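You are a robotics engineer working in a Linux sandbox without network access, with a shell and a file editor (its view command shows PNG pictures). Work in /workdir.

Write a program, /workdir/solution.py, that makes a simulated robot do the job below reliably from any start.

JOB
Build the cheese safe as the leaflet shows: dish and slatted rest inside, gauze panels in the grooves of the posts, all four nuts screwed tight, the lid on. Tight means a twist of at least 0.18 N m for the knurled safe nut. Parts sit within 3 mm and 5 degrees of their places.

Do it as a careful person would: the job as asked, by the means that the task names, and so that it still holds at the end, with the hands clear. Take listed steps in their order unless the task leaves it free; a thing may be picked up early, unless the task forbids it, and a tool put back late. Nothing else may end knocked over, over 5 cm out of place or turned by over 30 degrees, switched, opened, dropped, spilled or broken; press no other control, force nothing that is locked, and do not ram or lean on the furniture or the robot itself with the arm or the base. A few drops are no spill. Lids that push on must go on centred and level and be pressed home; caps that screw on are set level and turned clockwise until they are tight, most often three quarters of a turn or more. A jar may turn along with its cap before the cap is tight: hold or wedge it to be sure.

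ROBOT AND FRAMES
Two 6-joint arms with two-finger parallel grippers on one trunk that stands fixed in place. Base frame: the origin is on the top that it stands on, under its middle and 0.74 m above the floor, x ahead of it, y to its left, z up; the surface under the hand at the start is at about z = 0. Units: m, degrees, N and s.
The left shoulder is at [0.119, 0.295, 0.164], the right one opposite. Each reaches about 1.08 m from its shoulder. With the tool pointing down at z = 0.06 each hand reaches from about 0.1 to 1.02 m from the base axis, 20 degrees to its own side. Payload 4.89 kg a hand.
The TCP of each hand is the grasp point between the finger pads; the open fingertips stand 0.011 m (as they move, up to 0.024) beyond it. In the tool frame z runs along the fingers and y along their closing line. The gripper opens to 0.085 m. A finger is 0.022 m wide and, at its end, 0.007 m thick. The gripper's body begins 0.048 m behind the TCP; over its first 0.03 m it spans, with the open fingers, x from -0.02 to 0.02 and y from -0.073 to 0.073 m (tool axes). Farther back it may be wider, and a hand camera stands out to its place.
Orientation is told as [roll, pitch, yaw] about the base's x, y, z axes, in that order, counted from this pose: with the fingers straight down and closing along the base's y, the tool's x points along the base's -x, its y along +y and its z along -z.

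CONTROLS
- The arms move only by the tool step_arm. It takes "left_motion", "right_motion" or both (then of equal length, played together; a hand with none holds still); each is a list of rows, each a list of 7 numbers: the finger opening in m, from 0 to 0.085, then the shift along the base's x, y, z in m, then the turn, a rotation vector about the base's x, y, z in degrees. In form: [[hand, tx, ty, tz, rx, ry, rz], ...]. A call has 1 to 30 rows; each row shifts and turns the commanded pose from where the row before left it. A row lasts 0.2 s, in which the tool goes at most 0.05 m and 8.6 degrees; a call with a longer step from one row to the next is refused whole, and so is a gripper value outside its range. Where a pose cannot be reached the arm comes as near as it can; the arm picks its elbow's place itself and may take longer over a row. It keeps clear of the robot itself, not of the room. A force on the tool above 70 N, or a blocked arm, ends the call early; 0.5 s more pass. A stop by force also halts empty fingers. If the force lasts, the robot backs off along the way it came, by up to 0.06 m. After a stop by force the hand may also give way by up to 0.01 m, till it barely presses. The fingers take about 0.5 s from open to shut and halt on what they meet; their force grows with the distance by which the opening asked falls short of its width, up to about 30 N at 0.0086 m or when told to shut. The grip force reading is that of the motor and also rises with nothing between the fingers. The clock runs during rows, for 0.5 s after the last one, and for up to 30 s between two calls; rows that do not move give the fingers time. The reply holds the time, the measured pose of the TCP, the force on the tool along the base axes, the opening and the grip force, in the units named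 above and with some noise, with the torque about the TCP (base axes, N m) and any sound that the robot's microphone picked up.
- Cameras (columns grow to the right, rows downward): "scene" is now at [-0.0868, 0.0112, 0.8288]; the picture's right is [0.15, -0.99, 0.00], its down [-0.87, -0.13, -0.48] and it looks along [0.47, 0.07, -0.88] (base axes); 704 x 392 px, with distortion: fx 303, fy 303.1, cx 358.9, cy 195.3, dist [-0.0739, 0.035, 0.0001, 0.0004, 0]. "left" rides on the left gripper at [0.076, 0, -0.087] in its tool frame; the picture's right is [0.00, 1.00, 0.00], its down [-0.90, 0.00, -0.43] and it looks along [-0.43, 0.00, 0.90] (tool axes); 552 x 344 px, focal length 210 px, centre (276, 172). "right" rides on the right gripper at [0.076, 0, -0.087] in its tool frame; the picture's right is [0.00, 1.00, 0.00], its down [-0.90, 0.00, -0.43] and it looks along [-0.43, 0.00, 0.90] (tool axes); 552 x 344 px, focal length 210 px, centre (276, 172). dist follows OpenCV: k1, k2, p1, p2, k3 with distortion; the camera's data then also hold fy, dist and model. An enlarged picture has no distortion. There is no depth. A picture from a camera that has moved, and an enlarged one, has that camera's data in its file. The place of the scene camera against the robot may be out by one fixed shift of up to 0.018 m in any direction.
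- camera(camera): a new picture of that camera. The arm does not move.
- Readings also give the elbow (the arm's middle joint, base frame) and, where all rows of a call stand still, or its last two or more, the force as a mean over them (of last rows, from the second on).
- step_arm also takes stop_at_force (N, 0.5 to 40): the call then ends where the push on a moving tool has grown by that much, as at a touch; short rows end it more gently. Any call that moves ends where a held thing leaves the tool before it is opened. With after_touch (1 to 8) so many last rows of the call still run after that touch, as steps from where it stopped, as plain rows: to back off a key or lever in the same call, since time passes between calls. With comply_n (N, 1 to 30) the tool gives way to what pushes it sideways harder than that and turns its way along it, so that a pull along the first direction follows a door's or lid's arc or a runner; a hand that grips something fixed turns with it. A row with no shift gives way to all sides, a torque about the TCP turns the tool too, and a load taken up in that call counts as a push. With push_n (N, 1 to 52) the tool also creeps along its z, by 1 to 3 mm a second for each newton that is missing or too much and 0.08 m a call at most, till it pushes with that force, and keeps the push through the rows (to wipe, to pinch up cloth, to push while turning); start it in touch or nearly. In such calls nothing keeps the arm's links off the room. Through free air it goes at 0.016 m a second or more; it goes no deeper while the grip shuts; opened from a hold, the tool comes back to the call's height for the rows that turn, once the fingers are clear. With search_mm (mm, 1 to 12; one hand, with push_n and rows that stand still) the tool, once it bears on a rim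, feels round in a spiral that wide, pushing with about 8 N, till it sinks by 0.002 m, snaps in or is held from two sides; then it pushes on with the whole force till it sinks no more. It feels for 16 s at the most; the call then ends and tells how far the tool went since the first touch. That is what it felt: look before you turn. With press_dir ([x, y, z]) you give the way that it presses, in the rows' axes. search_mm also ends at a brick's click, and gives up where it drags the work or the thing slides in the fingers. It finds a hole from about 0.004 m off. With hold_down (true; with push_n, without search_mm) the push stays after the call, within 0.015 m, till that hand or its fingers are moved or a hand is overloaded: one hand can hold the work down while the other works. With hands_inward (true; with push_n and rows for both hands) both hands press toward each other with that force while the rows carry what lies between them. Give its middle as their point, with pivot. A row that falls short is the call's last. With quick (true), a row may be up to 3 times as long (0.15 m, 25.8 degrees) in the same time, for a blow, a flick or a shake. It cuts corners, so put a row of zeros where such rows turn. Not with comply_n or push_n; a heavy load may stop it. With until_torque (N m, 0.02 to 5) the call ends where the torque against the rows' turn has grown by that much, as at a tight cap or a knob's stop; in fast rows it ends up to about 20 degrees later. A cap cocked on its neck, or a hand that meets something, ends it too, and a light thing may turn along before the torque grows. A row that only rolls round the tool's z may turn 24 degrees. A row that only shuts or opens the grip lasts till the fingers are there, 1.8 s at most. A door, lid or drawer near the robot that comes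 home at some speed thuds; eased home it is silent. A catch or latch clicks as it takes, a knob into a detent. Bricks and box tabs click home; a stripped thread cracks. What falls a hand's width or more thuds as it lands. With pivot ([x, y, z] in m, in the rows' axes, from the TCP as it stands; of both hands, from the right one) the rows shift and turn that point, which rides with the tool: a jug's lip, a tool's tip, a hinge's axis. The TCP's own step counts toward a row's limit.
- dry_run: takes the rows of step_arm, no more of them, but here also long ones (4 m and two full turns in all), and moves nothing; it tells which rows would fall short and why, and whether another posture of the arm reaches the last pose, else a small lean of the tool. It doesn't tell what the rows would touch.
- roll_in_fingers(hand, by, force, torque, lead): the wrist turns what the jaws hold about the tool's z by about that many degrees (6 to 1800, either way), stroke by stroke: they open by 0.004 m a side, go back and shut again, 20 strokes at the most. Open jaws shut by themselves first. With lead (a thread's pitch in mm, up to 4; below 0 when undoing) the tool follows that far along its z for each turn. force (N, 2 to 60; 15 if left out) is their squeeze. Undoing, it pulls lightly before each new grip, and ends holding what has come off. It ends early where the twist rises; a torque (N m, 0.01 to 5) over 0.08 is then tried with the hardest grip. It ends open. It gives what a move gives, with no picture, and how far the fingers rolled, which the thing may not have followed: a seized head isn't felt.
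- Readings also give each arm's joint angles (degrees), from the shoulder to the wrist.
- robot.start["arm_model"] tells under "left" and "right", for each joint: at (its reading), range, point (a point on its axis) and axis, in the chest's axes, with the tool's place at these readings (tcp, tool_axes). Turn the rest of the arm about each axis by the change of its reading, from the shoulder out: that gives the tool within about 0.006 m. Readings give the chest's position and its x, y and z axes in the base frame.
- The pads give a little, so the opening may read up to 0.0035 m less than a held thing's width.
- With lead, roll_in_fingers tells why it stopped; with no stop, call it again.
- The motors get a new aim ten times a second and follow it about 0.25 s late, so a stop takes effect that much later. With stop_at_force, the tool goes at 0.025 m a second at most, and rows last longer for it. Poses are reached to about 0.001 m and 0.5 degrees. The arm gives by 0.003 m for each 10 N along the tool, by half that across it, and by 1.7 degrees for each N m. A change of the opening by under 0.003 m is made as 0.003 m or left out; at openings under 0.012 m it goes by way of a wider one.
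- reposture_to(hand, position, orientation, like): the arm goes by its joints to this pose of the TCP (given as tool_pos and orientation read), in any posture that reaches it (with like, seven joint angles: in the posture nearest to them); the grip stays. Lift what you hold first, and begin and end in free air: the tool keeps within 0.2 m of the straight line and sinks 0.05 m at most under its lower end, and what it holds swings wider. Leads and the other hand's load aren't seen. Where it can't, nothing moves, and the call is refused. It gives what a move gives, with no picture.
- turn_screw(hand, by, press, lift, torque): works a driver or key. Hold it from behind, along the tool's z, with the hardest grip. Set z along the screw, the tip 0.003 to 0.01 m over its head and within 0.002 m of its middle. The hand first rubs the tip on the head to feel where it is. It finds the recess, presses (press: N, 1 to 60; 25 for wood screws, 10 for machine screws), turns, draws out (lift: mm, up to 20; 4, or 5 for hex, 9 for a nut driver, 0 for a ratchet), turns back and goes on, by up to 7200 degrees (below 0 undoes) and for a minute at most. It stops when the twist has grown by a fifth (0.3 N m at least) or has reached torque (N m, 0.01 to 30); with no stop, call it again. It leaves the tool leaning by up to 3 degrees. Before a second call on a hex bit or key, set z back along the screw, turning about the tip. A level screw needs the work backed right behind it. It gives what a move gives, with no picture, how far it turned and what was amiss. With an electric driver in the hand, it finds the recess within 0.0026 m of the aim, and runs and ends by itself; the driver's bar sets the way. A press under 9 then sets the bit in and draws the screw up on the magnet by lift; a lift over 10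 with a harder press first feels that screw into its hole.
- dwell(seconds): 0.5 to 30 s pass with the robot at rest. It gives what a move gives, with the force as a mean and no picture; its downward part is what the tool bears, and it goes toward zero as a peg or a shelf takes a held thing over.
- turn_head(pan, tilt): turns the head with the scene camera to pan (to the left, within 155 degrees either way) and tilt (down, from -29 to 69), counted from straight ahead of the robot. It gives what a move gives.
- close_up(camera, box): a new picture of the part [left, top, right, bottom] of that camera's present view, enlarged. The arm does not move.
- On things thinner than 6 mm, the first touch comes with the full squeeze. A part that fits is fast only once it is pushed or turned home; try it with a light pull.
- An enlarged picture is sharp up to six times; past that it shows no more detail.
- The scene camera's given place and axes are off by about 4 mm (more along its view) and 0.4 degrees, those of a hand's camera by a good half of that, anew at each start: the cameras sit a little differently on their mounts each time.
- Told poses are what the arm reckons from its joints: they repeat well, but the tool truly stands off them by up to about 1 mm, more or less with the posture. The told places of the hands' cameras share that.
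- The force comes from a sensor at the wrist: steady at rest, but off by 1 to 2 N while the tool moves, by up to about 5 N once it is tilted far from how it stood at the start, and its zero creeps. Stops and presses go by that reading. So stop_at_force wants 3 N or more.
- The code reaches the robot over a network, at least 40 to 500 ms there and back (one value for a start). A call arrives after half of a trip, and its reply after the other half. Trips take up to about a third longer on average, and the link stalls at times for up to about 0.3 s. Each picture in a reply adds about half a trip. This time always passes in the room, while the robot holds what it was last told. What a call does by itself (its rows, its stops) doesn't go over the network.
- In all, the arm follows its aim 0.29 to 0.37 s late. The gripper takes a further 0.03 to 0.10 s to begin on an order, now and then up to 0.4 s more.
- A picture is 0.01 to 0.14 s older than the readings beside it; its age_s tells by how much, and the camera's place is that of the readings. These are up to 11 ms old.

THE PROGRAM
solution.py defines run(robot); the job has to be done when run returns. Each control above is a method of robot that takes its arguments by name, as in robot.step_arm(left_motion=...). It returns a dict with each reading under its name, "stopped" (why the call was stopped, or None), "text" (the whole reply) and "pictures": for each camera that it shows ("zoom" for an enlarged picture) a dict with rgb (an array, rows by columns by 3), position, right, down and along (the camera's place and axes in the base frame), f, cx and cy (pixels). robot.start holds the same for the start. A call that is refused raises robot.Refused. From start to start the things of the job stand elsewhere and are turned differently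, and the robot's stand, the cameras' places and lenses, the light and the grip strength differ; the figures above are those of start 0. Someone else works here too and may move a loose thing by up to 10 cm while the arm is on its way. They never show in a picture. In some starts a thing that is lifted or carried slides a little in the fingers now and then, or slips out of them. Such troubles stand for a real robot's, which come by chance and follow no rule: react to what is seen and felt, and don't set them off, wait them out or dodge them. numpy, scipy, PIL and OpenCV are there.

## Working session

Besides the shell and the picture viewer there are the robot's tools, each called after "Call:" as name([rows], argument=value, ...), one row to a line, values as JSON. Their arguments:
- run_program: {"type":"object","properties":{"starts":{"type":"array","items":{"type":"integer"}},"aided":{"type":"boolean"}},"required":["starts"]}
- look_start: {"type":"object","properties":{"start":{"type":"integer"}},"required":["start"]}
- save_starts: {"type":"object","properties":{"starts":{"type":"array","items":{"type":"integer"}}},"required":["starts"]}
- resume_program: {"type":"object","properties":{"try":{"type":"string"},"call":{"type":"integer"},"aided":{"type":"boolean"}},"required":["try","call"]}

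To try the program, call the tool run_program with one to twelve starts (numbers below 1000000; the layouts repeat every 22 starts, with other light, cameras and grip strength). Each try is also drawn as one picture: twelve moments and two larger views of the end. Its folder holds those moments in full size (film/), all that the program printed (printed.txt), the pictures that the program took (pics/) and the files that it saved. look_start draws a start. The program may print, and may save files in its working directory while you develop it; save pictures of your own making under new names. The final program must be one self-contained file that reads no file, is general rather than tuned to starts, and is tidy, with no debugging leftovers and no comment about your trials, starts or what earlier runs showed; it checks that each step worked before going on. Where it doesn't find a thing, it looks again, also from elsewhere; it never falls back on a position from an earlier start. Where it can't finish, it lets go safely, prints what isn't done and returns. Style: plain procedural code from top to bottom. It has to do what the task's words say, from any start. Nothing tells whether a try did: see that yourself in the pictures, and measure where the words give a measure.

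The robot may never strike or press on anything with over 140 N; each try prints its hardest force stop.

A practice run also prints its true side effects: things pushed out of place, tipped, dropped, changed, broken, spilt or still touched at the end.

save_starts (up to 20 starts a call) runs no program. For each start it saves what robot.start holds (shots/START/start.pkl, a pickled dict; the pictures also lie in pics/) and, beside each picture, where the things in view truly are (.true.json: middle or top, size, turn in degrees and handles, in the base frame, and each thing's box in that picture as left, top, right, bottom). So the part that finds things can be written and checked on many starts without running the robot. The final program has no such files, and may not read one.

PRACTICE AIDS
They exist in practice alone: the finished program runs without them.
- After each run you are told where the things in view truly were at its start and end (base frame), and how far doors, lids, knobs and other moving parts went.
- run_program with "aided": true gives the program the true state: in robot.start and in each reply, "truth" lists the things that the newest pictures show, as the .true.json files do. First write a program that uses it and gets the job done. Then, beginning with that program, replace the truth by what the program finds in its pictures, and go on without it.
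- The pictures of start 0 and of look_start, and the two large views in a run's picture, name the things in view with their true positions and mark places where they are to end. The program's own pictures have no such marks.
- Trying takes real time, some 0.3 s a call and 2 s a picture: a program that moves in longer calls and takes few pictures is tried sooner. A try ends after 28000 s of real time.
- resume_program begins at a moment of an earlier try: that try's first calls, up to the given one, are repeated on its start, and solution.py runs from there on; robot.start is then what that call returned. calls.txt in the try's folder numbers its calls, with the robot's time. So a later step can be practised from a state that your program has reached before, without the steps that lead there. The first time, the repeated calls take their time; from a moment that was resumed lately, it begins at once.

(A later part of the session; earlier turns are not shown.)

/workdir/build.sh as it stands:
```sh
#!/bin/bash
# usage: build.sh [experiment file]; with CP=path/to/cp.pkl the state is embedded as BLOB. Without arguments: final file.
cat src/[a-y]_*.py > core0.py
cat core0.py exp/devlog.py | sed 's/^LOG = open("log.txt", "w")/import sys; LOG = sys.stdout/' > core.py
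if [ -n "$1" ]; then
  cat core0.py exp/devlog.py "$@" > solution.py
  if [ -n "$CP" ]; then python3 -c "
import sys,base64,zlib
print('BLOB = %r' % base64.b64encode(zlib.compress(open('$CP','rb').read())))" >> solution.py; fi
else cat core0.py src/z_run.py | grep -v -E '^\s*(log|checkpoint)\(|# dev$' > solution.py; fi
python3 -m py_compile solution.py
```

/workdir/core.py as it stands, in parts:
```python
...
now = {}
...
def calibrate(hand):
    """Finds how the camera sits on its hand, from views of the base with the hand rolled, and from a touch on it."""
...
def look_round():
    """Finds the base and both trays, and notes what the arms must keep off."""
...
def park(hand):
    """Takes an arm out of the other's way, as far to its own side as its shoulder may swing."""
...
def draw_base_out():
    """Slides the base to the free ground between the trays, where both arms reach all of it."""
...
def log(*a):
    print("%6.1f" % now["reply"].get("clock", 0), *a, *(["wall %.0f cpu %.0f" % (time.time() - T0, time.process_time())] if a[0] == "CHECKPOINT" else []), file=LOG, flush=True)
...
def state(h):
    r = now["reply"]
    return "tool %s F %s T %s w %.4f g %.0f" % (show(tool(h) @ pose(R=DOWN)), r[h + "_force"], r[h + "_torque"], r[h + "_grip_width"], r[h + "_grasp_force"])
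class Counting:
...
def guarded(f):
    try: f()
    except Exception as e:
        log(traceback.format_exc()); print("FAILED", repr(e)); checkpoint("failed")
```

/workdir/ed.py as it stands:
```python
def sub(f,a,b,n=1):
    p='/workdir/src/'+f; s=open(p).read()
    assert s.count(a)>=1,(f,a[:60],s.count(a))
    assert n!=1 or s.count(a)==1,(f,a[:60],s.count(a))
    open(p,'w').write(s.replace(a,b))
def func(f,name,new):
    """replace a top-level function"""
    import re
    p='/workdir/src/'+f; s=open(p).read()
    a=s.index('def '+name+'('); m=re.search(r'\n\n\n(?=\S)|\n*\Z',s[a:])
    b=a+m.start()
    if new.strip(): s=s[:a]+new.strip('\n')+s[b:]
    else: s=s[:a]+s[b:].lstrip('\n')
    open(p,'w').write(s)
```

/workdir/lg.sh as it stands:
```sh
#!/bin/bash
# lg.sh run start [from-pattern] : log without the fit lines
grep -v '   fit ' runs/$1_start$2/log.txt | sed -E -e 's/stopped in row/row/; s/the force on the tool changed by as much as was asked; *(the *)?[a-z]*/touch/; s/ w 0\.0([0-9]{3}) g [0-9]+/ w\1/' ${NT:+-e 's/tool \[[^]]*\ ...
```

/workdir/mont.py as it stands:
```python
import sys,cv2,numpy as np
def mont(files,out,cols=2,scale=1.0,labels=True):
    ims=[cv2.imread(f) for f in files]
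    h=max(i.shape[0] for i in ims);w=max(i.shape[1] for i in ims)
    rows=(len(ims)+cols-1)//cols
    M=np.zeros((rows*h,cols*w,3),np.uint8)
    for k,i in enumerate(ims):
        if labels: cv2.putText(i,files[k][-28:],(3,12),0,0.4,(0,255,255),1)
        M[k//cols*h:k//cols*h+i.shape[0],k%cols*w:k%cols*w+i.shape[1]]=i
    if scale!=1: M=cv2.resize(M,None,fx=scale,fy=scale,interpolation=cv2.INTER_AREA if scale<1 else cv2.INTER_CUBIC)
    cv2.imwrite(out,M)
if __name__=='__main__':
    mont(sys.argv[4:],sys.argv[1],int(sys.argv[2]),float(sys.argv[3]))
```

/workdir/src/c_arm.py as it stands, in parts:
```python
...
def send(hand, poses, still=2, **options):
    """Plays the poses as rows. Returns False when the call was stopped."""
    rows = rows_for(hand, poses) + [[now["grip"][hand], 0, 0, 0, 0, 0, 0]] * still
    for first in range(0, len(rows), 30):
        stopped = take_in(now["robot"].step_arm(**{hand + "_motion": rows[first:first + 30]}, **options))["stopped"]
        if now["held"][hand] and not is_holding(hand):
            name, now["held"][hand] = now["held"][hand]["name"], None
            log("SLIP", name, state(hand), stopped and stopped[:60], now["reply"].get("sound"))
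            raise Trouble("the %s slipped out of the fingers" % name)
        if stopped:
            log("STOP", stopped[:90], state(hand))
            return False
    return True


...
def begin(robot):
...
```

Call:
run_program(starts=[154,155,156,158,160,162,163,168,169,170,173,175], aided=true)

```text
start 154: the program ran to its end; ended at 230 s after 126 calls; force stops 0; side effects: none; picture: runs/022_start154/film.png
truly, at the start (base frame, m): cheese safe base middle [0.189, 0.101, 0.08], turned -86.0 degrees; grooved safe post middle [0.225, 0.484, 0.066], turned 90.0 degrees; grooved safe post middle [0.225, 0.418, 0.066], turned 90.0 degrees; grooved safe post middle [0.225, 0.352, 0.066], turned 90.0 degrees; grooved safe post middle [0.225, 0.286, 0.066], turned 90.0 degrees; long gauze panel middle [0.375, 0.385, 0.063], turned -90.0 degrees; long gauze panel middle [0.44, 0.385, 0.063], turned -90.0 degrees; short gauze panel middle [0.305, 0.454, 0.063], turned -90.0 degrees; short gauze panel middle [0.305, 0.316, 0.063], turned -90.0 degrees; little vinegar dish middle [0.581, 0.27, 0.015], turned -147.0 degrees; slatted cheese rest middle [0.567, 0.452, 0.03], turned -89.0 degrees; safe top frame middle [0.386, -0.285, 0.024], turned -90.0 degrees; cheese safe lid middle [0.242, -0.233, 0.03], turned -90.0 degrees; knurled safe nut middle [0.149, -0.229, 0.009], turned 124.0 degrees; knurled safe nut middle [0.205, -0.401, 0.017], turned 96.0 degrees; knurled safe nut middle [0.271, -0.347, 0.017], turned -90.0 degrees
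truly, at the end (base frame, m): cheese safe base middle [0.408, 0.049, 0.08], turned -90.0 degrees; grooved safe post middle [0.225, 0.484, 0.066], turned 90.0 degrees; grooved safe post middle [0.225, 0.418, 0.066], turned 90.0 degrees; grooved safe post middle [0.225, 0.352, 0.066], turned 90.0 degrees; grooved safe post middle [0.364, -0.01, 0.033], turned -1.0 degrees; long gauze panel middle [0.375, 0.385, 0.063], turned -90.0 degrees; long gauze panel middle [0.44, 0.385, 0.063], turned -90.0 degrees; short gauze panel middle [0.305, 0.454, 0.063], turned -90.0 degrees; short gauze panel middle [0.305, 0.316, 0.063], turned -90.0 degrees; little vinegar dish middle [0.565, 0.251, 0.01], turned -147.0 degrees; slatted cheese rest middle [0.567, 0.452, 0.03], turned -89.0 degrees; safe top frame middle [0.389, -0.284, 0.024], turned -90.0 degrees; cheese safe lid middle [0.242, -0.233, 0.03], turned -90.0 degrees; knurled safe nut middle [0.149, -0.229, 0.009], turned 124.0 degrees; knurled safe nut middle [0.205, -0.401, 0.017], turned 96.0 degrees; knurled safe nut middle [0.271, -0.347, 0.017], turned -90.0 degrees

start 155: the program ran to its end; ended at 229 s after 125 calls; force stops 0; side effects: none; picture: runs/022_start155/film.png
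truly, at the start (base frame, m): cheese safe base middle [0.186, 0.068, 0.08], turned -67.0 degrees; grooved safe post middle [0.225, 0.484, 0.066], turned 90.0 degrees; grooved safe post middle [0.225, 0.418, 0.066], turned 90.0 degrees; grooved safe post middle [0.225, 0.352, 0.066], turned 90.0 degrees; long gauze panel middle [0.375, 0.385, 0.063], turned -90.0 degrees; long gauze panel middle [0.44, 0.385, 0.063], turned -90.0 degrees; short gauze panel middle [0.305, 0.454, 0.063], turned -90.0 degrees; short gauze panel middle [0.305, 0.316, 0.063], turned -90.0 degrees; little vinegar dish middle [0.551, 0.24, 0.014], turned 110.0 degrees; slatted cheese rest middle [0.602, 0.5, 0.026], turned 86.0 degrees; safe top frame middle [0.386, -0.285, 0.024], turned -90.0 degrees; cheese safe lid middle [0.242, -0.233, 0.03], turned -90.0 degrees; knurled safe nut middle [0.096, -0.29, 0.009], turned -128.0 degrees; cheese safe leaflet middle [0.577, -0.36, 0.133], turned -90.0 degrees; safe shelf board middle [0.54, 0.385, 0.004], turned -90.0 degrees; linen napkin middle [0.881, -0.062, 0.14], its own corners [[0.723, -0.217, 0.141], [1.025, -0.219, 0.14], [1.033, 0.084, 0.142], [0.731, 0.087, 0.14]], 100% lying open
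truly, at the end (base frame, m): cheese safe base middle [0.41, 0.047, 0.08], turned -90.0 degrees; grooved safe post middle [0.225, 0.484, 0.066], turned 90.0 degrees; grooved safe post middle [0.225, 0.418, 0.066], turned 90.0 degrees; grooved safe post middle [0.225, 0.352, 0.066], turned 90.0 degrees; grooved safe post middle [0.361, 0.249, 0.02], turned -90.0 degrees; long gauze panel middle [0.499, 0.327, 0.017], turned -94.0 degrees; long gauze panel middle [0.435, 0.386, 0.063], turned -90.0 degrees; short gauze panel middle [0.305, 0.456, 0.063], turned -90.0 degrees; short gauze panel middle [0.292, 0.349, 0.067], turned -92.0 degrees; little vinegar dish middle [0.462, 0.199, 0.01], turned 115.0 degrees; slatted cheese rest middle [0.602, 0.5, 0.026], turned 86.0 degrees; safe top frame middle [0.386, -0.285, 0.024], turned -90.0 degrees; cheese safe lid middle [0.243, -0.235, 0.03], turned -90.0 degrees; knurled safe nut middle [0.096, -0.29, 0.009], turned -128.0 degrees; knurled safe nut middle [0.215, -0.399, 0.017], turned -90.0 degrees; knurled safe nut middle [0.271, -0.347, 0.017], turned -90.0 degrees

start 156: the program ran to its end; ended at 217 s after 122 calls; force stops 0; side effects: none; picture: runs/022_start156/film.png
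truly, at the start (base frame, m): cheese safe base middle [0.21, 0.177, 0.08], turned -27.0 degrees; grooved safe post middle [0.225, 0.584, 0.066], turned 90.0 degrees; grooved safe post middle [0.225, 0.518, 0.066], turned 90.0 degrees; grooved safe post middle [0.225, 0.452, 0.066], turned 90.0 degrees; grooved safe post middle [0.225, 0.386, 0.066], turned 90.0 degrees; long gauze panel middle [0.375, 0.485, 0.063], turned -90.0 degrees; long gauze panel middle [0.44, 0.485, 0.063], turned -90.0 degrees; short gauze panel middle [0.305, 0.554, 0.063], turned -90.0 degrees; short gauze panel middle [0.305, 0.416, 0.063], turned -90.0 degrees; little vinegar dish middle [0.562, 0.373, 0.018], turned 34.0 degrees; slatted cheese rest middle [0.576, 0.61, 0.022], turned 140.0 degrees; safe top frame middle [0.386, -0.185, 0.024], turned -90.0 degrees; cheese safe lid middle [0.242, -0.133, 0.03], turned -90.0 degrees; knurled safe nut middle [0.146, -0.157, 0.009], turned -39.0 degrees; knurled safe nut middle [0.215, -0.299, 0.017], turned -90.0 degrees; knurled safe nut middle [0.271, -0.247, 0.017], turned -90.0 degrees
truly, at the end (base frame, m): cheese safe base middle [0.409, 0.15, 0.08], turned -90.0 degrees; grooved safe post middle [0.225, 0.584, 0.066], turned 90.0 degrees; grooved safe post middle [0.225, 0.518, 0.066], turned 90.0 degrees; grooved safe post middle [0.225, 0.452, 0.066], turned 90.0 degrees; grooved safe post middle [0.225, 0.386, 0.066], turned 90.0 degrees; long gauze panel middle [0.375, 0.485, 0.063], turned -90.0 degrees; long gauze panel middle [0.44, 0.485, 0.063], turned -90.0 degrees; short gauze panel middle [0.305, 0.554, 0.063], turned -90.0 degrees; short gauze panel middle [0.398, 0.292, 0.021], turned -147.0 degrees; little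 vinegar dish middle [0.562, 0.373, 0.018], turned 34.0 degrees; slatted cheese rest middle [0.576, 0.61, 0.022], turned 140.0 degrees; safe top frame middle [0.386, -0.185, 0.024], turned -90.0 degrees; cheese safe lid middle [0.242, -0.133, 0.03], turned -90.0 degrees; knurled safe nut middle [0.146, -0.157, 0.009], turned -39.0 degrees; knurled safe nut middle [0.215, -0.299, 0.017], turned -90.0 degrees; knurled safe nut middle [0.271, -0.247, 0.017], turned -90.0 degrees

start 158: the program ran to its end; ended at 267 s after 142 calls; force stops 0; side effects: none; picture: runs/022_start158/film.png
truly, at the start (base frame, m): cheese safe base middle [0.196, 0.146, 0.08], turned 82.0 degrees; grooved safe post middle [0.275, 0.534, 0.066], turned 90.0 degrees; grooved safe post middle [0.275, 0.468, 0.066], turned 90.0 degrees; grooved safe post middle [0.275, 0.402, 0.066], turned 90.0 degrees; grooved safe post middle [0.275, 0.336, 0.066], turned 90.0 degrees; long gauze panel middle [0.425, 0.435, 0.063], turned -90.0 degrees; long gauze panel middle [0.49, 0.435, 0.063], turned -90.0 degrees; short gauze panel middle [0.355, 0.504, 0.063], turned -90.0 degrees; short gauze panel middle [0.355, 0.366, 0.063], turned -90.0 degrees; little vinegar dish middle [0.618, 0.343, 0.018], turned 3.0 degrees; slatted cheese rest middle [0.632, 0.477, 0.03], turned 117.0 degrees; safe top frame middle [0.436, -0.235, 0.024], turned -90.0 degrees; cheese safe lid middle [0.292, -0.183, 0.03], turned -90.0 degrees; knurled safe nut middle [0.265, -0.349, 0.017], turned -90.0 degrees; knurled safe nut middle [0.419, -0.089, 0.01], turned 127.0 degrees; knurled safe nut middle [0.309, -0.379, 0.012], turned 11.0 degrees
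truly, at the end (base frame, m): cheese safe base middle [0.409, 0.102, 0.08], turned 90.0 degrees; grooved safe post middle [0.275, 0.534, 0.066], turned 90.0 degrees; grooved safe post middle [0.275, 0.468, 0.066], turned 90.0 degrees; grooved safe post middle [0.275, 0.402, 0.066], turned 90.0 degrees; grooved safe post middle [0.432, 0.059, 0.033], turned -4.0 degrees; long gauze panel middle [0.425, 0.435, 0.063], turned -90.0 degrees; long gauze panel middle [0.49, 0.435, 0.063], turned -90.0 degrees; short gauze panel middle [0.355, 0.504, 0.063], turned -90.0 degrees; short gauze panel middle [0.355, 0.366, 0.063], turned -90.0 degrees; little vinegar dish middle [0.588, 0.283, 0.01], turned -18.0 degrees; slatted cheese rest middle [0.632, 0.477, 0.03], turned 117.0 degrees; safe top frame middle [0.441, -0.131, 0.019], turned -87.0 degrees; cheese safe lid middle [0.292, -0.183, 0.03], turned -90.0 degrees; knurled safe nut middle [0.072, -0.177, 0.009], turned 142.0 degrees; knurled safe nut middle [0.265, -0.349, 0.017], turned -90.0 degrees; knurled safe nut middle [0.419, -0.089, 0.01], turned 126.0 degrees

start 160: the program ran to its end; ended at 211 s after 122 calls; force stops 0; side effects: none; picture: runs/022_start160/film.png
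truly, at the start (base frame, m): cheese safe base middle [0.192, 0.049, 0.08], turned 93.0 degrees; grooved safe post middle [0.225, 0.484, 0.066], turned 90.0 degrees; grooved safe post middle [0.225, 0.418, 0.066], turned 90.0 degrees; grooved safe post middle [0.225, 0.352, 0.066], turned 90.0 degrees; grooved safe post middle [0.225, 0.286, 0.066], turned 90.0 degrees; long gauze panel middle [0.375, 0.385, 0.063], turned -90.0 degrees; long gauze panel middle [0.44, 0.385, 0.063], turned -90.0 degrees; short gauze panel middle [0.305, 0.454, 0.063], turned -90.0 degrees; short gauze panel middle [0.305, 0.316, 0.063], turned -90.0 degrees; little vinegar dish middle [0.542, 0.299, 0.018], turned 124.0 degrees; slatted cheese rest middle [0.595, 0.425, 0.03], turned 93.0 degrees; safe top frame middle [0.386, -0.285, 0.024], turned -90.0 degrees; cheese safe lid middle [0.242, -0.233, 0.03], turned -90.0 degrees; knurled safe nut middle [0.176, -0.392, 0.009], turned 153.0 degrees; knurled safe nut middle [0.271, -0.347, 0.017], turned -90.0 degrees; knurled safe nut middle [0.271, -0.399, 0.017], turned -90.0 degrees
truly, at the end (base frame, m): cheese safe base middle [0.41, 0.046, 0.08], turned 90.0 degrees; grooved safe post middle [0.225, 0.484, 0.066], turned 90.0 degrees; grooved safe post middle [0.225, 0.418, 0.066], turned 90.0 degrees; grooved safe post middle [0.225, 0.352, 0.066], turned 90.0 degrees; grooved safe post middle [0.225, 0.286, 0.066], turned 90.0 degrees; long gauze panel middle [0.375, 0.385, 0.063], turned -90.0 degrees; long gauze panel middle [0.414, 0.197, 0.016], turned -180.0 degrees; short gauze panel middle [0.305, 0.454, 0.063], turned -90.0 degrees; short gauze panel middle [0.305, 0.316, 0.063], turned -90.0 degrees; little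 vinegar dish middle [0.542, 0.299, 0.018], turned 124.0 degrees; slatted cheese rest middle [0.595, 0.425, 0.03], turned 93.0 degrees; safe top frame middle [0.386, -0.285, 0.024], turned -90.0 degrees; cheese safe lid middle [0.243, -0.232, 0.03], turned -90.0 degrees; knurled safe nut middle [0.089, -0.274, 0.009], turned -4.0 degrees; knurled safe nut middle [0.176, -0.392, 0.009], turned 153.0 degrees; knurled safe nut middle [0.271, -0.347, 0.017], turned -90.0 degrees

start 162: the program ran to its end; ended at 221 s after 122 calls; force stops 0; side effects: none; picture: runs/022_start162/film.png
truly, at the start (base frame, m): cheese safe base middle [0.212, 0.044, 0.08], turned 88.0 degrees; grooved safe post middle [0.275, 0.484, 0.066], turned 90.0 degrees; grooved safe post middle [0.275, 0.418, 0.066], turned 90.0 degrees; grooved safe post middle [0.275, 0.352, 0.066], turned 90.0 degrees; grooved safe post middle [0.275, 0.286, 0.066], turned 90.0 degrees; long gauze panel middle [0.425, 0.385, 0.063], turned -90.0 degrees; long gauze panel middle [0.49, 0.385, 0.063], turned -90.0 degrees; short gauze panel middle [0.355, 0.454, 0.063], turned -90.0 degrees; short gauze panel middle [0.355, 0.316, 0.063], turned -90.0 degrees; little vinegar dish middle [0.581, 0.27, 0.018], turned 28.0 degrees; slatted cheese rest middle [0.624, 0.4, 0.03], turned 106.0 degrees; safe top frame middle [0.436, -0.285, 0.024], turned -90.0 degrees; cheese safe lid middle [0.292, -0.233, 0.03], turned -90.0 degrees; knurled safe nut middle [0.064, -0.219, 0.009], turned -147.0 degrees; knurled safe nut middle [0.241, -0.394, 0.017], turned -30.0 degrees; knurled safe nut middle [0.321, -0.347, 0.017], turned -90.0 degrees
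truly, at the end (base frame, m): cheese safe base middle [0.41, 0.049, 0.08], turned 90.0 degrees; grooved safe post middle [0.275, 0.484, 0.066], turned 90.0 degrees; grooved safe post middle [0.275, 0.418, 0.066], turned 90.0 degrees; grooved safe post middle [0.275, 0.352, 0.066], turned 90.0 degrees; grooved safe post middle [0.275, 0.286, 0.066], turned 88.0 degrees; long gauze panel middle [0.425, 0.385, 0.063], turned -90.0 degrees; long gauze panel middle [0.496, 0.386, 0.063], turned -90.0 degrees; short gauze panel middle [0.355, 0.454, 0.063], turned -90.0 degrees; short gauze panel middle [0.355, 0.316, 0.063], turned -90.0 degrees; little vinegar dish middle [0.639, 0.133, 0.01], turned 6.0 degrees; slatted cheese rest middle [0.624, 0.4, 0.03], turned 106.0 degrees; safe top frame middle [0.435, -0.285, 0.024], turned -90.0 degrees; cheese safe lid middle [0.292, -0.233, 0.03], turned -90.0 degrees; knurled safe nut middle [0.064, -0.219, 0.009], turned -147.0 degrees; knurled safe nut middle [0.241, -0.394, 0.017], turned -30.0 degrees; knurled safe nut middle [0.321, -0.347, 0.017], turned -90.0 degrees

start 163: the program ran to its end; ended at 254 s after 135 calls; force stops 0; side effects: none; picture: runs/022_start163/film.png
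truly, at the start (base frame, m): cheese safe base middle [0.201, 0.023, 0.08], turned 116.0 degrees; grooved safe post middle [0.275, 0.434, 0.066], turned 90.0 degrees; grooved safe post middle [0.275, 0.368, 0.066], turned 90.0 degrees; grooved safe post middle [0.275, 0.302, 0.066], turned 90.0 degrees; grooved safe post middle [0.275, 0.236, 0.066], turned 90.0 degrees; long gauze panel middle [0.425, 0.335, 0.063], turned -90.0 degrees; long gauze panel middle [0.49, 0.335, 0.063], turned -90.0 degrees; short gauze panel middle [0.355, 0.404, 0.063], turned -90.0 degrees; short gauze panel middle [0.355, 0.266, 0.063], turned -90.0 degrees; little vinegar dish middle [0.644, 0.26, 0.018], turned -96.0 degrees; slatted cheese rest middle [0.617, 0.424, 0.026], turned -65.0 degrees; safe top frame middle [0.436, -0.335, 0.024], turned -90.0 degrees; cheese safe lid middle [0.292, -0.283, 0.03], turned -90.0 degrees; knurled safe nut middle [0.23, -0.46, 0.01], turned 58.0 degrees; knurled safe nut middle [0.321, -0.397, 0.017], turned -90.0 degrees; knurled safe nut middle [0.321, -0.449, 0.017], turned -90.0 degrees
truly, at the end (base frame, m): cheese safe base middle [0.41, -0.001, 0.08], turned 90.0 degrees; grooved safe post middle [0.275, 0.434, 0.066], turned 90.0 degrees; grooved safe post middle [0.275, 0.368, 0.066], turned 90.0 degrees; grooved safe post middle [0.275, 0.302, 0.066], turned 90.0 degrees; grooved safe post middle [0.275, 0.236, 0.066], turned 90.0 degrees; long gauze panel middle [0.425, 0.335, 0.063], turned -90.0 degrees; long gauze panel middle [0.49, 0.335, 0.063], turned -90.0 degrees; short gauze panel middle [0.355, 0.404, 0.063], turned -90.0 degrees; short gauze panel middle [0.355, 0.266, 0.063], turned -90.0 degrees; little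 vinegar dish middle [0.644, 0.26, 0.018], turned -96.0 degrees; slatted cheese rest middle [0.616, 0.424, 0.026], turned -66.0 degrees; safe top frame middle [0.436, -0.335, 0.024], turned -90.0 degrees; cheese safe lid middle [0.328, -0.172, 0.037], turned -9.0 degrees; knurled safe nut middle [0.23, -0.46, 0.01], turned 58.0 degrees; knurled safe nut middle [0.321, -0.397, 0.017], turned -90.0 degrees; knurled safe nut middle [0.321, -0.449, 0.017], turned -90.0 degrees

start 168: the program ran to its end; ended at 208 s after 107 calls; force stops 0; side effects: none; picture: runs/022_start168/film.png
truly, at the start (base frame, m): cheese safe base middle [0.224, 0.12, 0.08], turned 59.0 degrees; grooved safe post middle [0.225, 0.584, 0.066], turned 90.0 degrees; grooved safe post middle [0.225, 0.518, 0.066], turned 90.0 degrees; grooved safe post middle [0.225, 0.452, 0.066], turned 90.0 degrees; grooved safe post middle [0.225, 0.386, 0.066], turned 90.0 degrees; long gauze panel middle [0.375, 0.485, 0.063], turned -90.0 degrees; long gauze panel middle [0.44, 0.485, 0.063], turned -90.0 degrees; short gauze panel middle [0.305, 0.554, 0.063], turned -90.0 degrees; short gauze panel middle [0.305, 0.416, 0.063], turned -90.0 degrees; little vinegar dish middle [0.595, 0.341, 0.018], turned 24.0 degrees; slatted cheese rest middle [0.563, 0.453, 0.03], turned 91.0 degrees; safe top frame middle [0.386, -0.185, 0.024], turned -90.0 degrees; cheese safe lid middle [0.242, -0.133, 0.03], turned -90.0 degrees; knurled safe nut middle [0.204, -0.335, 0.013], turned -4.0 degrees; knurled safe nut middle [0.37, -0.34, 0.013], turned 180.0 degrees; knurled safe nut middle [0.271, -0.299, 0.017], turned -90.0 degrees
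truly, at the end (base frame, m): cheese safe base middle [0.41, 0.149, 0.08], turned 90.0 degrees; grooved safe post middle [0.225, 0.584, 0.066], turned 90.0 degrees; grooved safe post middle [0.225, 0.518, 0.066], turned 90.0 degrees; grooved safe post middle [0.225, 0.452, 0.066], turned 90.0 degrees; grooved safe post middle [0.246, 0.281, 0.012], turned -180.0 degrees; long gauze panel middle [0.375, 0.485, 0.063], turned -90.0 degrees; long gauze panel middle [0.44, 0.485, 0.063], turned -90.0 degrees; short gauze panel middle [0.305, 0.554, 0.063], turned -90.0 degrees; short gauze panel middle [0.305, 0.416, 0.063], turned -90.0 degrees; little vinegar dish middle [0.595, 0.341, 0.018], turned 24.0 degrees; slatted cheese rest middle [0.565, 0.453, 0.03], turned 90.0 degrees; safe top frame middle [0.386, -0.185, 0.024], turned -90.0 degrees; cheese safe lid middle [0.242, -0.133, 0.03], turned -90.0 degrees; knurled safe nut middle [0.079, -0.22, 0.009], turned -10.0 degrees; knurled safe nut middle [0.204, -0.335, 0.013], turned -4.0 degrees; knurled safe nut middle [0.37, -0.34, 0.013], turned 180.0 degrees
FAILED Trouble('the right arm did not arrive')

start 169: the program ran to its end; ended at 231 s after 119 calls; force stops 0; side effects: none; picture: runs/022_start169/film.png
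truly, at the start (base frame, m): cheese safe base middle [0.216, -0.039, 0.08], turned 122.0 degrees; grooved safe post middle [0.275, 0.384, 0.066], turned 90.0 degrees; grooved safe post middle [0.275, 0.318, 0.066], turned 90.0 degrees; grooved safe post middle [0.275, 0.252, 0.066], turned 90.0 degrees; grooved safe post middle [0.275, 0.186, 0.066], turned 90.0 degrees; long gauze panel middle [0.425, 0.285, 0.063], turned -90.0 degrees; long gauze panel middle [0.49, 0.285, 0.063], turned -90.0 degrees; short gauze panel middle [0.355, 0.354, 0.063], turned -90.0 degrees; short gauze panel middle [0.355, 0.216, 0.063], turned -90.0 degrees; little vinegar dish middle [0.563, 0.163, 0.018], turned 159.0 degrees; slatted cheese rest middle [0.627, 0.386, 0.026], turned -31.0 degrees; safe top frame middle [0.436, -0.385, 0.024], turned -90.0 degrees; cheese safe lid middle [0.292, -0.333, 0.03], turned -90.0 degrees; knurled safe nut middle [0.16, -0.379, 0.009], turned 120.0 degrees; knurled safe nut middle [0.275, -0.491, 0.017], turned 19.0 degrees; knurled safe nut middle [0.39, -0.236, 0.009], turned 86.0 degrees
truly, at the end (base frame, m):

start 170: the program ran to its end; ended at 311 s after 167 calls; force stops 1, the hardest at 70 N; side effects: none; picture: runs/022_start170/film.png
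truly, at the start (base frame, m): cheese safe base middle [0.209, 0.025, 0.08], turned -36.0 degrees; grooved safe post middle [0.275, 0.434, 0.066], turned 90.0 degrees; grooved safe post middle [0.275, 0.368, 0.066], turned 90.0 degrees; grooved safe post middle [0.275, 0.302, 0.066], turned 90.0 degrees; grooved safe post middle [0.275, 0.236, 0.066], turned 90.0 degrees; long gauze panel middle [0.425, 0.335, 0.063], turned -90.0 degrees; long gauze panel middle [0.49, 0.335, 0.063], turned -90.0 degrees; short gauze panel middle [0.355, 0.404, 0.063], turned -90.0 degrees; short gauze panel middle [0.355, 0.266, 0.063], turned -90.0 degrees; little vinegar dish middle [0.624, 0.193, 0.014], turned -49.0 degrees; slatted cheese rest middle [0.627, 0.381, 0.03], turned -98.0 degrees; safe top frame middle [0.436, -0.335, 0.024], turned -90.0 degrees; cheese safe lid middle [0.292, -0.283, 0.03], turned -90.0 degrees; knurled safe nut middle [0.149, -0.321, 0.009], turned 179.0 degrees; knurled safe nut middle [0.234, -0.479, 0.01], turned 87.0 degrees; knurled safe nut middle [0.321, -0.397, 0.017], turned -90.0 degrees
truly, at the end (base frame, m): cheese safe base middle [0.411, -0.001, 0.08], turned -90.0 degrees; grooved safe post middle [0.275, 0.434, 0.066], turned 90.0 degrees; grooved safe post middle [0.275, 0.368, 0.066], turned 90.0 degrees; grooved safe post middle [0.275, 0.302, 0.066], turned 90.0 degrees; grooved safe post middle [0.275, 0.236, 0.066], turned 89.0 degrees; long gauze panel middle [0.451, 0.157, 0.019], turned -169.0 degrees; long gauze panel middle [0.49, 0.335, 0.063], turned -90.0 degrees; short gauze panel middle [0.355, 0.404, 0.063], turned -90.0 degrees; short gauze panel middle [0.355, 0.266, 0.063], turned -90.0 degrees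; little vinegar dish middle [0.624, 0.193, 0.014], turned -49.0 degrees; slatted cheese rest middle [0.625, 0.382, 0.03], turned -99.0 degrees; safe top frame middle [0.435, -0.335, 0.024], turned -90.0 degrees; cheese safe lid middle [0.292, -0.283, 0.03], turned -90.0 degrees; knurled safe nut middle [0.149, -0.321, 0.009], turned 179.0 degrees; knurled safe nut middle [0.234, -0.479, 0.01], turned 87.0 degrees; knurled safe nut middle [0.321, -0.397, 0.017], turned -90.0 degrees

start 173: the program ran to its end; ended at 228 s after 109 calls; force stops 0; side effects: none; picture: runs/022_start173/film.png
truly, at the start (base frame, m): cheese safe base middle [0.293, -0.094, 0.08], turned 155.0 degrees; grooved safe post middle [0.225, 0.384, 0.066], turned 90.0 degrees; grooved safe post middle [0.225, 0.318, 0.066], turned 90.0 degrees; grooved safe post middle [0.225, 0.252, 0.066], turned 90.0 degrees; grooved safe post middle [0.225, 0.186, 0.066], turned 90.0 degrees; long gauze panel middle [0.375, 0.285, 0.063], turned -90.0 degrees; long gauze panel middle [0.44, 0.285, 0.063], turned -90.0 degrees; short gauze panel middle [0.305, 0.354, 0.063], turned -90.0 degrees; short gauze panel middle [0.305, 0.216, 0.063], turned -90.0 degrees; little vinegar dish middle [0.583, 0.165, 0.018], turned 176.0 degrees; slatted cheese rest middle [0.577, 0.284, 0.03], turned 83.0 degrees; safe top frame middle [0.386, -0.385, 0.024], turned -90.0 degrees; cheese safe lid middle [0.242, -0.333, 0.03], turned -90.0 degrees; knurled safe nut middle [0.191, -0.494, 0.017], turned -124.0 degrees; knurled safe nut middle [0.271, -0.447, 0.017], turned -90.0 degrees; knurled safe nut middle [0.271, -0.499, 0.017], turned -90.0 degrees
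truly, at the end (base frame, m): cheese safe base middle [0.409, -0.05, 0.08], turned 91.0 degrees; grooved safe post middle [0.225, 0.384, 0.066], turned 90.0 degrees; grooved safe post middle [0.225, 0.318, 0.066], turned 90.0 degrees; grooved safe post middle [0.225, 0.252, 0.066], turned 90.0 degrees; grooved safe post middle [0.225, 0.186, 0.066], turned 90.0 degrees; long gauze panel middle [0.375, 0.285, 0.063], turned -90.0 degrees; long gauze panel middle [0.369, 0.013, 0.071], turned -99.0 degrees; short gauze panel middle [0.305, 0.354, 0.063], turned -90.0 degrees; short gauze panel middle [0.305, 0.216, 0.063], turned -90.0 degrees; little vinegar dish middle [0.583, 0.165, 0.018], turned 176.0 degrees; slatted cheese rest middle [0.577, 0.284, 0.03], turned 83.0 degrees; safe top frame middle [0.384, -0.386, 0.024], turned -90.0 degrees; cheese safe lid middle [0.242, -0.333, 0.03], turned -90.0 degrees; knurled safe nut middle [0.191, -0.494, 0.017], turned -124.0 degrees; knurled safe nut middle [0.271, -0.447, 0.017], turned -90.0 degrees; knurled safe nut middle [0.271, -0.499, 0.017], turned -90.0 degrees

start 175: the simulator could not run this start; take another
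```

```bash
cd /workdir; for d in runs/022_*; do s=${d##*start}; echo "== $s $(ls $d | grep -c pkl) $(du -sh $d/data.pkl 2>/dev/null | cut -f1)"; grep -E 'TRUTH|TROUBLE|no grasp|not in view|SLIP|views|Trouble|STOP.*70|dropped' $d/log.txt | sed -E "s/'(centre|yaw|tilt|foot_top_z)': //g; s/tool \[.*g [0-9]+//" | cut -c1-130 | grep -v -E 'views.* 3$' ; done
```

```text
== 154 3 4.4M
 126.6 dropped dish mid  None
 129.5 not in view dish
 150.7 dropped post 4 mid  None
 153.5 not in view post 4
 170.9 dropped short 2 lift  None
 174.4 not in view short 2
 218.4 dropped frame mid  None
 221.4 TRUTH frame {[0.386, -0.285, 0.024], -90.0, 0, [0.018, 0.03]} from [ 0.412 -0.23   0.175]
== 155 3 7.7M
  38.9 STOP stopped in row 15 (right hand): the force on the tool changed by as much as was asked; the 
 115.8 TROUBLE the dish is not where it was
 138.0 dropped post 4 mid  None
 141.8 not in view post 4
 164.1 dropped long 0 mid  None
 174.2 TRUTH long 0 {[0.499, 0.327, 0.017], -94.0, 83, [0.008, 0.026]} from [0.447 0.232 0.204]
 217.5 dropped lid lift  None
 221.4 TRUTH lid {[0.242, -0.233, 0.03], -90.0, 0, [0.008, 0.052]} from [ 0.242 -0.234  0.043]
== 156 3 7.7M
 125.9 dropped post 4 lift  None
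 129.4 not in view post 4
 149.2 dropped short 2 mid  None
 159.4 TRUTH short 2 {[0.398, 0.292, 0.021], -147.0, 84, [0.008, 0.033]} from [0.4   0.273 0.166]
 205.5 dropped lid lift  None
 209.4 TRUTH lid {[0.242, -0.133, 0.03], -90.0, 0, [0.008, 0.052]} from [ 0.241 -0.133  0.043]
== 158 3 13M
 134.5 dropped dish mid  None
 145.4 TRUTH dish {[0.588, 0.283, 0.01], -18.0, 0, [0.0, 0.019]} from [0.504 0.175 0.163]
 177.7 dropped post 4 mid  None
 180.8 TRUTH post 4 {[0.275, 0.336, 0.066], 90.0, 0, [0.008, 0.124]} from [0.47  0.006 0.186]
 190.9 no grasp short 2
 253.8 dropped frame mid  None
 257.3 TRUTH frame {[0.436, -0.235, 0.024], -90.0, 0, [0.018, 0.03]} from [0.434 0.042 0.184]
== 160 3 6.6M
 119.3 dropped post 4 lift  None
 122.8 not in view post 4
 145.8 dropped long 1 mid  None
 148.6 not in view long 1
 171.7 views nut 2 1
 192.1 dropped lid mid  None
 202.8 TRUTH lid {[0.243, -0.232, 0.03], -90.0, 0, [0.008, 0.052]} from [ 0.325 -0.115  0.203]
== 162 3 4.4M
 126.6 dropped dish mid  None
 129.4 not in view dish
 146.1 dropped post 4 lift  None
 149.5 not in view post 4
 167.4 dropped long 1 lift  None
 170.8 not in view long 1
 208.9 dropped frame lift  None
 212.5 TRUTH frame {[0.436, -0.285, 0.024], -90.0, 0, [0.018, 0.03]} from [ 0.435 -0.285  0.053]
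== 163 3 12M
 123.7 dropped rest lift  None
 135.3 TRUTH rest {[0.616, 0.424, 0.026], -66.0, 3, [0.0, 0.053]} from [0.619 0.423 0.04 ]
 160.6 dropped post 4 lift  None
 164.2 TRUTH post 4 {[0.275, 0.236, 0.066], 90.0, 0, [0.008, 0.124]} from [0.275 0.237 0.045]
 172.1 no grasp short 2
 190.1 views nut 1 2
 196.9 views nut 4 2
 236.2 dropped lid mid  None
 246.0 TRUTH lid {[0.328, -0.172, 0.037], -9.0, 18, [-0.003, 0.077]} from [ 0.35  -0.148  0.205]
== 168 3 7.2M
 133.8 dropped rest lift  None
 145.3 TRUTH rest {[0.565, 0.453, 0.03], 90.0, 0, [0.008, 0.052]} from [0.564 0.453 0.043]
 174.8 dropped post 4 mid  None
 177.9 TRUTH post 4 {[0.225, 0.386, 0.066], 90.0, 0, [0.008, 0.124]} from [0.397 0.229 0.159]
 187.1 no grasp short 2
    views("nut %d" % len(seen), hand, c + rng.normal(0, 0.003, 3), 0.16, 0.03, [n for n in things if n.startswith("brass")])
  File "solution.py", line 1595, in views
    raise Trouble("the %s arm did not arrive" % hand)
<run_path>.Trouble: the right arm did not arrive
== 169 3 2.8M
 129.3 dropped rest mid  None
 132.8 not in view rest
 152.2 dropped post 4 lift  None
 155.9 not in view post 4
 179.3 dropped long 1 mid  None
 182.6 not in view long 1
 219.5 dropped frame mid  None
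 230.5 not in view frame
== 170 3 14M
  64.6 STOP stopped in row 5 (right hand): the force on the tool passed its limit at 70 N (the reading 
 153.8 dropped rest lift  None
 165.8 TRUTH rest {[0.625, 0.382, 0.03], -99.0, 0, [0.008, 0.052]} from [0.627 0.381 0.042]
 194.0 dropped post 4 lift  None
 197.7 TRUTH post 4 {[0.275, 0.236, 0.066], 90.0, 0, [0.008, 0.124]} from [0.275 0.236 0.043]
 229.6 dropped long 0 mid  None
 240.4 TRUTH long 0 {[0.451, 0.157, 0.019], -169.0, 83, [0.008, 0.03]} from [0.458 0.12  0.202]
 274.9 views nut 2 1
 296.7 dropped frame lift  None
 300.8 TRUTH frame {[0.436, -0.335, 0.024], -90.0, 0, [0.018, 0.03]} from [ 0.435 -0.336  0.052]
== 173 3 5.0M
 132.6 dropped post 4 lift  None
 136.3 not in view post 4
 158.4 dropped long 1 mid  None
 161.7 not in view long 1
 182.3 views nut 1 2
 191.6 views nut 2 2
 212.2 dropped frame lift  None
 216.3 TRUTH frame {[0.386, -0.385, 0.024], -90.0, 0, [0.018, 0.03]} from [ 0.384 -0.386  0.052]
```

```bash
cd /workdir && W=260 ./lg.sh 022 170 | head -14; grep -n -A6 '^ *2[0-9] \|^ *3[0-9] ' runs/022_start170/calls.txt | head -0; sed -n 22,45p runs/022_start170/calls.txt | cut -c1-150; W=260 ./lg.sh 022 155 | head -5; tail -5 runs/022_start168/calls.txt | cut -c1-300
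```

```text
 131.8 STOP row 14 (left hand): touch [410.7 -43.4 45.0 | -0.3 0.2 0.5] F [0.3, -0.1, 0.4] T [0.02, 0.02, 0.01] w000
 133.9 mount left [2.3 -0.4 -1.7 | -0.1 0.1 -0.0] 3 touch error 1.5 [410.7 -1.6 0.7 | 0.0 0.1 90.4]
 135.1 CHECKPOINT ready call 60 wall 218 cpu 9
 135.1 plan rest cost 0.33 [0.0 0.0 57.3 | 0.0 0.0 0.0]
 148.0 at grasp rest True [-0.0 -0.4 0.6 | -0.4 0.3 0.2] tool [628.0 380.8 63.6 | 0.8 0.1 81.9] F [0.1, -0.6, -0.6] T [0.08, 0.0, 0.01] w260
 149.2 closed tool [628.0 380.8 63.7 | 0.7 0.1 81.9] F [0.0, -0.1, 0.6] T [-0.02, -0.02, 0.0] w179
 152.1 held rest [0.0 0.0 -0.1 | 0.0 0.0 0.1] 0.80 wide [0.1 0.0 -0.5 | 0.0 -0.1 0.1] 0.79 
 153.8 dropped rest lift tool [627.7 380.7 99.1 | 0.7 0.1 81.9] F [0.4, -0.5, -1.1] T [0.08, 0.05, 0.02] w232 None
 165.8 TRUTH rest {'centre': [0.625, 0.382, 0.03], 'yaw': -99.0, 'tilt': 0, 'foot_top_z': [0.008, 0.052]} from [0.627 0.381 0.042]
 174.7 views near rest 3
 174.7 plan post 4 cost 0.30 [0.0 0.0 116.0 | 0.0 0.0 -90.0]
 188.2 at grasp post 4 True [0.2 0.7 -0.0 | 0.2 0.2 -0.1] tool [273.9 236.5 124.5 | -0.3 -0.9 -0.1] F [-0.3, -1.5, 1.1] T [0.19, -0.05, 0.0] w405
 189.4 closed tool [273.9 236.5 124.6 | -0.3 -0.9 -0.1] F [-0.1, -0.5, 1.4] T [0.08, 0.0, 0.02] w239
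 192.3 held post 4 [0.4 -0.1 -0.0 | -0.0 0.4 0.0] 0.65 wide [0.1 -0.2 0.0 | -0.1 0.8 0.0] 0.66 
22 40.5 s step_arm
23 42.8 s step_arm
24 45.2 s step_arm
25 47.1 s step_arm
26 47.4 s close_up
27 48.6 s step_arm
28 55.3 s step_arm
29 59.0 s step_arm
30 60.5 s step_arm
31 62.4 s step_arm
32 64.6 s step_arm
33 66.3 s step_arm
34 69.3 s step_arm
35 69.5 s close_up
36 72.3 s step_arm
37 73.8 s step_arm
38 74.0 s close_up
39 75.2 s step_arm
40 81.9 s step_arm
41 85.7 s step_arm
42 87.2 s step_arm
43 89.1 s step_arm
44 94.7 s step_arm
45 97.3 s step_arm
 103.2 STOP row 17 (left hand): touch [409.8 88.0 44.9 | 0.1 0.0 0.2] F [0.1, 0.7, 0.9] T [-0.09, 0.02, 0.03] w000
 105.3 mount left [1.0 -0.7 0.9 | 0.0 0.1 0.0] 3 touch error -0.9 [410.3 47.3 0.8 | 0.0 0.1 90.2]
 106.5 CHECKPOINT ready call 49 wall 218 cpu 8
 106.5 plan dish cost 0.75 [0.0 0.0 30.6 | 0.0 0.0 -60.0]
 115.8 TROUBLE the dish is not where it was
103 201.8 s close_up
104 204.0 s step_arm
105 204.1 s close_up
106 207.0 s step_arm
107 208.1 s dwell
```

View /workdir/runs/022_start170/film.png

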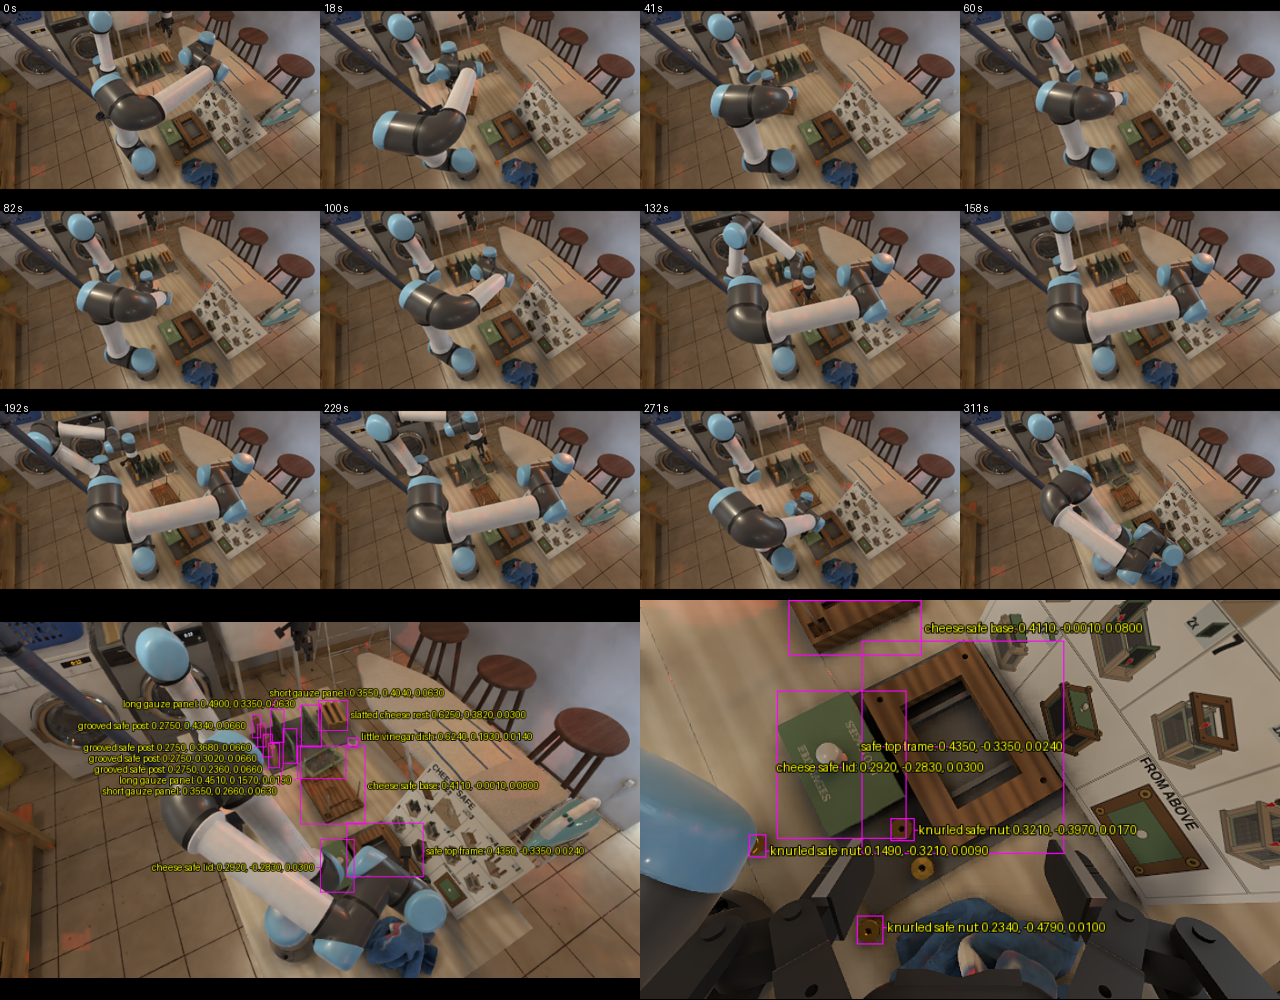

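```bash
cd /workdir && sed -i "s/grep -v -E '^  |^Trace|^\$'/grep -v -E '^  +[A-Za-z^~]|^Trace|^\$'/" lg.sh && cat lg.sh | tail -1 && W=260 ./lg.sh 022 170 | head -14; grep -E '^ +(1?[0-9]|[2-9][0-9])\.[0-9] +fit' runs/022_start170/log.txt | tail -7 | cut -c1-120
```

```text
grep -v '   fit ' runs/$1_start$2/log.txt | sed -E -e 's/stopped in row/row/; s/the force on the tool changed by as much as was asked; *(the *)?[a-z]*/touch/; s/ w 0\.0([0-9]{3}) g [0-9]+/ w\1/' ${NT:+-e 's/tool \[[^]]*\] //'} | awk -v p="$3" 'p==""||f||$0~p{f=1;print}' | grep -v -E '^  +[A-Za-z^~]|^Trace|^$' | cut -c1-${W:-200}
  40.5 STOP row 16 (right hand): touch [175.5 49.1 44.6 | 0.0 0.0 54.4] F [-0.2, 0.1, 0.6] T [-0.05, 0.01, 0.01] w000
  42.8 mount right [0.2 -0.6 1.5 | 0.2 0.0 0.0] 3 touch error -1.9 [209.1 24.2 0.4 | 0.1 -0.0 144.2]
  42.8 drag room 0.01645328408426746
  59.0 STOP row 15 (right hand): touch [242.5 0.0 36.6 | 0.0 -0.2 53.9] F [0.2, 0.1, 0.2] T [-0.04, 0.02, 0.0] w471
  59.0 in slot [-41.5 0.3 36.3 | -180.0 0.3 89.7] tool [242.5 0.0 36.6 | 0.0 -0.2 53.9] F [0.2, 0.1, 0.2] T [-0.04, 0.02, 0.0] w471
  64.6 STOP row 5 (right hand): the force on the tool passed its limit at 70 N (the reading tool [268.4 -12.2 36.9 | 0.2 -0.1 46.1] F [0.9, 0.4, -0.1] T [-0.16, -0.05, 0.11] w428
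  69.3 drag room 0.016490150230996876
  85.7 STOP row 15 (right hand): touch [269.7 -12.0 36.7 | 0.1 0.6 46.5] F [-0.1, 0.2, 0.3] T [-0.04, -0.02, 0.01] w467
  85.7 in slot [-40.8 -0.6 36.4 | 179.9 -0.5 89.7] tool [269.7 -12.0 36.7 | 0.1 0.6 46.5] F [-0.1, 0.2, 0.3] T [-0.04, -0.02, 0.01] w467
 131.8 STOP row 14 (left hand): touch [410.7 -43.4 45.0 | -0.3 0.2 0.5] F [0.3, -0.1, 0.4] T [0.02, 0.02, 0.01] w000
 133.9 mount left [2.3 -0.4 -1.7 | -0.1 0.1 -0.0] 3 touch error 1.5 [410.7 -1.6 0.7 | 0.0 0.1 90.4]
 135.1 CHECKPOINT ready call 60 wall 218 cpu 9
 135.1 plan rest cost 0.33 [0.0 0.0 57.3 | 0.0 0.0 0.0]
 148.0 at grasp rest True [-0.0 -0.4 0.6 | -0.4 0.3 0.2] tool [628.0 380.8 63.6 | 0.8 0.1 81.9] F [0.1, -0.6, -0.6] T [0.08, 0.0, 0.01] w260
  18.4    fit safe [209.4 23.2 1.6 | 0.1 0.0 144.1] share 0.73 0.81 0.66 405 colour 1.00 zoom 1.2
  27.2    fit safe [208.0 24.4 2.2 | 0.1 -0.0 144.2] share 0.70 0.80 0.61 406 colour 1.00 zoom 1.2
  32.1    fit safe [209.9 24.7 2.3 | 0.0 -0.0 144.2] share 0.80 0.86 0.74 388 colour 0.99 zoom 1.5
  32.1    fit safe [209.1 24.2 2.3 | 0.1 -0.0 144.2] share 0.77 0.83 0.71 1200 colour 1.00 zoom 1.5
  47.1    fit safe [209.0 24.5 0.3 | 0.1 -0.0 144.2] share 0.81 0.89 0.73 374 colour 0.99 zoom 1.2
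  69.3    fit safe [239.2 15.5 0.1 | 0.2 0.0 136.8] share 0.82 0.87 0.77 378 colour 0.97 zoom 1.2
  73.8    fit safe [239.5 15.4 0.3 | 0.1 0.0 136.8] share 0.80 0.87 0.74 374 colour 0.99 zoom 1.2
```

```bash
cd /workdir && python3 - <<'EOF'
from ed import *
sub('c_arm.py','log("STOP", stopped[:90], state(hand))','log("STOP", stopped[:90] if "as was asked" in stopped else "HARD " + stopped, state(hand), now["reply"].get("sound") or "")')
EOF
cat > exp/t1.py <<'EOF'
def run(robot):
    begin(Counting(robot))
    def body():
        look_round(); park("left"); calibrate("right"); draw_base_out()
    guarded(body)
EOF
./build.sh exp/t1.py; python3 mont.py v/m.png 2 1 runs/022_start170/pics/026_zoom.png runs/022_start170/pics/035_zoom.png
```

```text
[ WARN:0@0.012] global loadsave.cpp:275 findDecoder imread_('runs/022_start170/pics/026_zoom.png'): can't open/read file: check file path/integrity
[ WARN:0@0.012] global loadsave.cpp:275 findDecoder imread_('runs/022_start170/pics/035_zoom.png'): can't open/read file: check file path/integrity
Traceback (most recent call last):
  File "/workdir/mont.py", line 13, in <module>
    mont(sys.argv[4:],sys.argv[1],int(sys.argv[2]),float(sys.argv[3]))
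    ~~~~^^^^^^^^^^^^^^^^^^^^^^^^^^^^^^^^^^^^^^^^^^^^^^^^^^^^^^^^^^^^^^
  File "/workdir/mont.py", line 4, in mont
    h=max(i.shape[0] for i in ims);w=max(i.shape[1] for i in ims)
  File "/workdir/mont.py", line 4, in <genexpr>
    h=max(i.shape[0] for i in ims);w=max(i.shape[1] for i in ims)
          ^^^^^^^
AttributeError: 'NoneType' object has no attribute 'shape'
```

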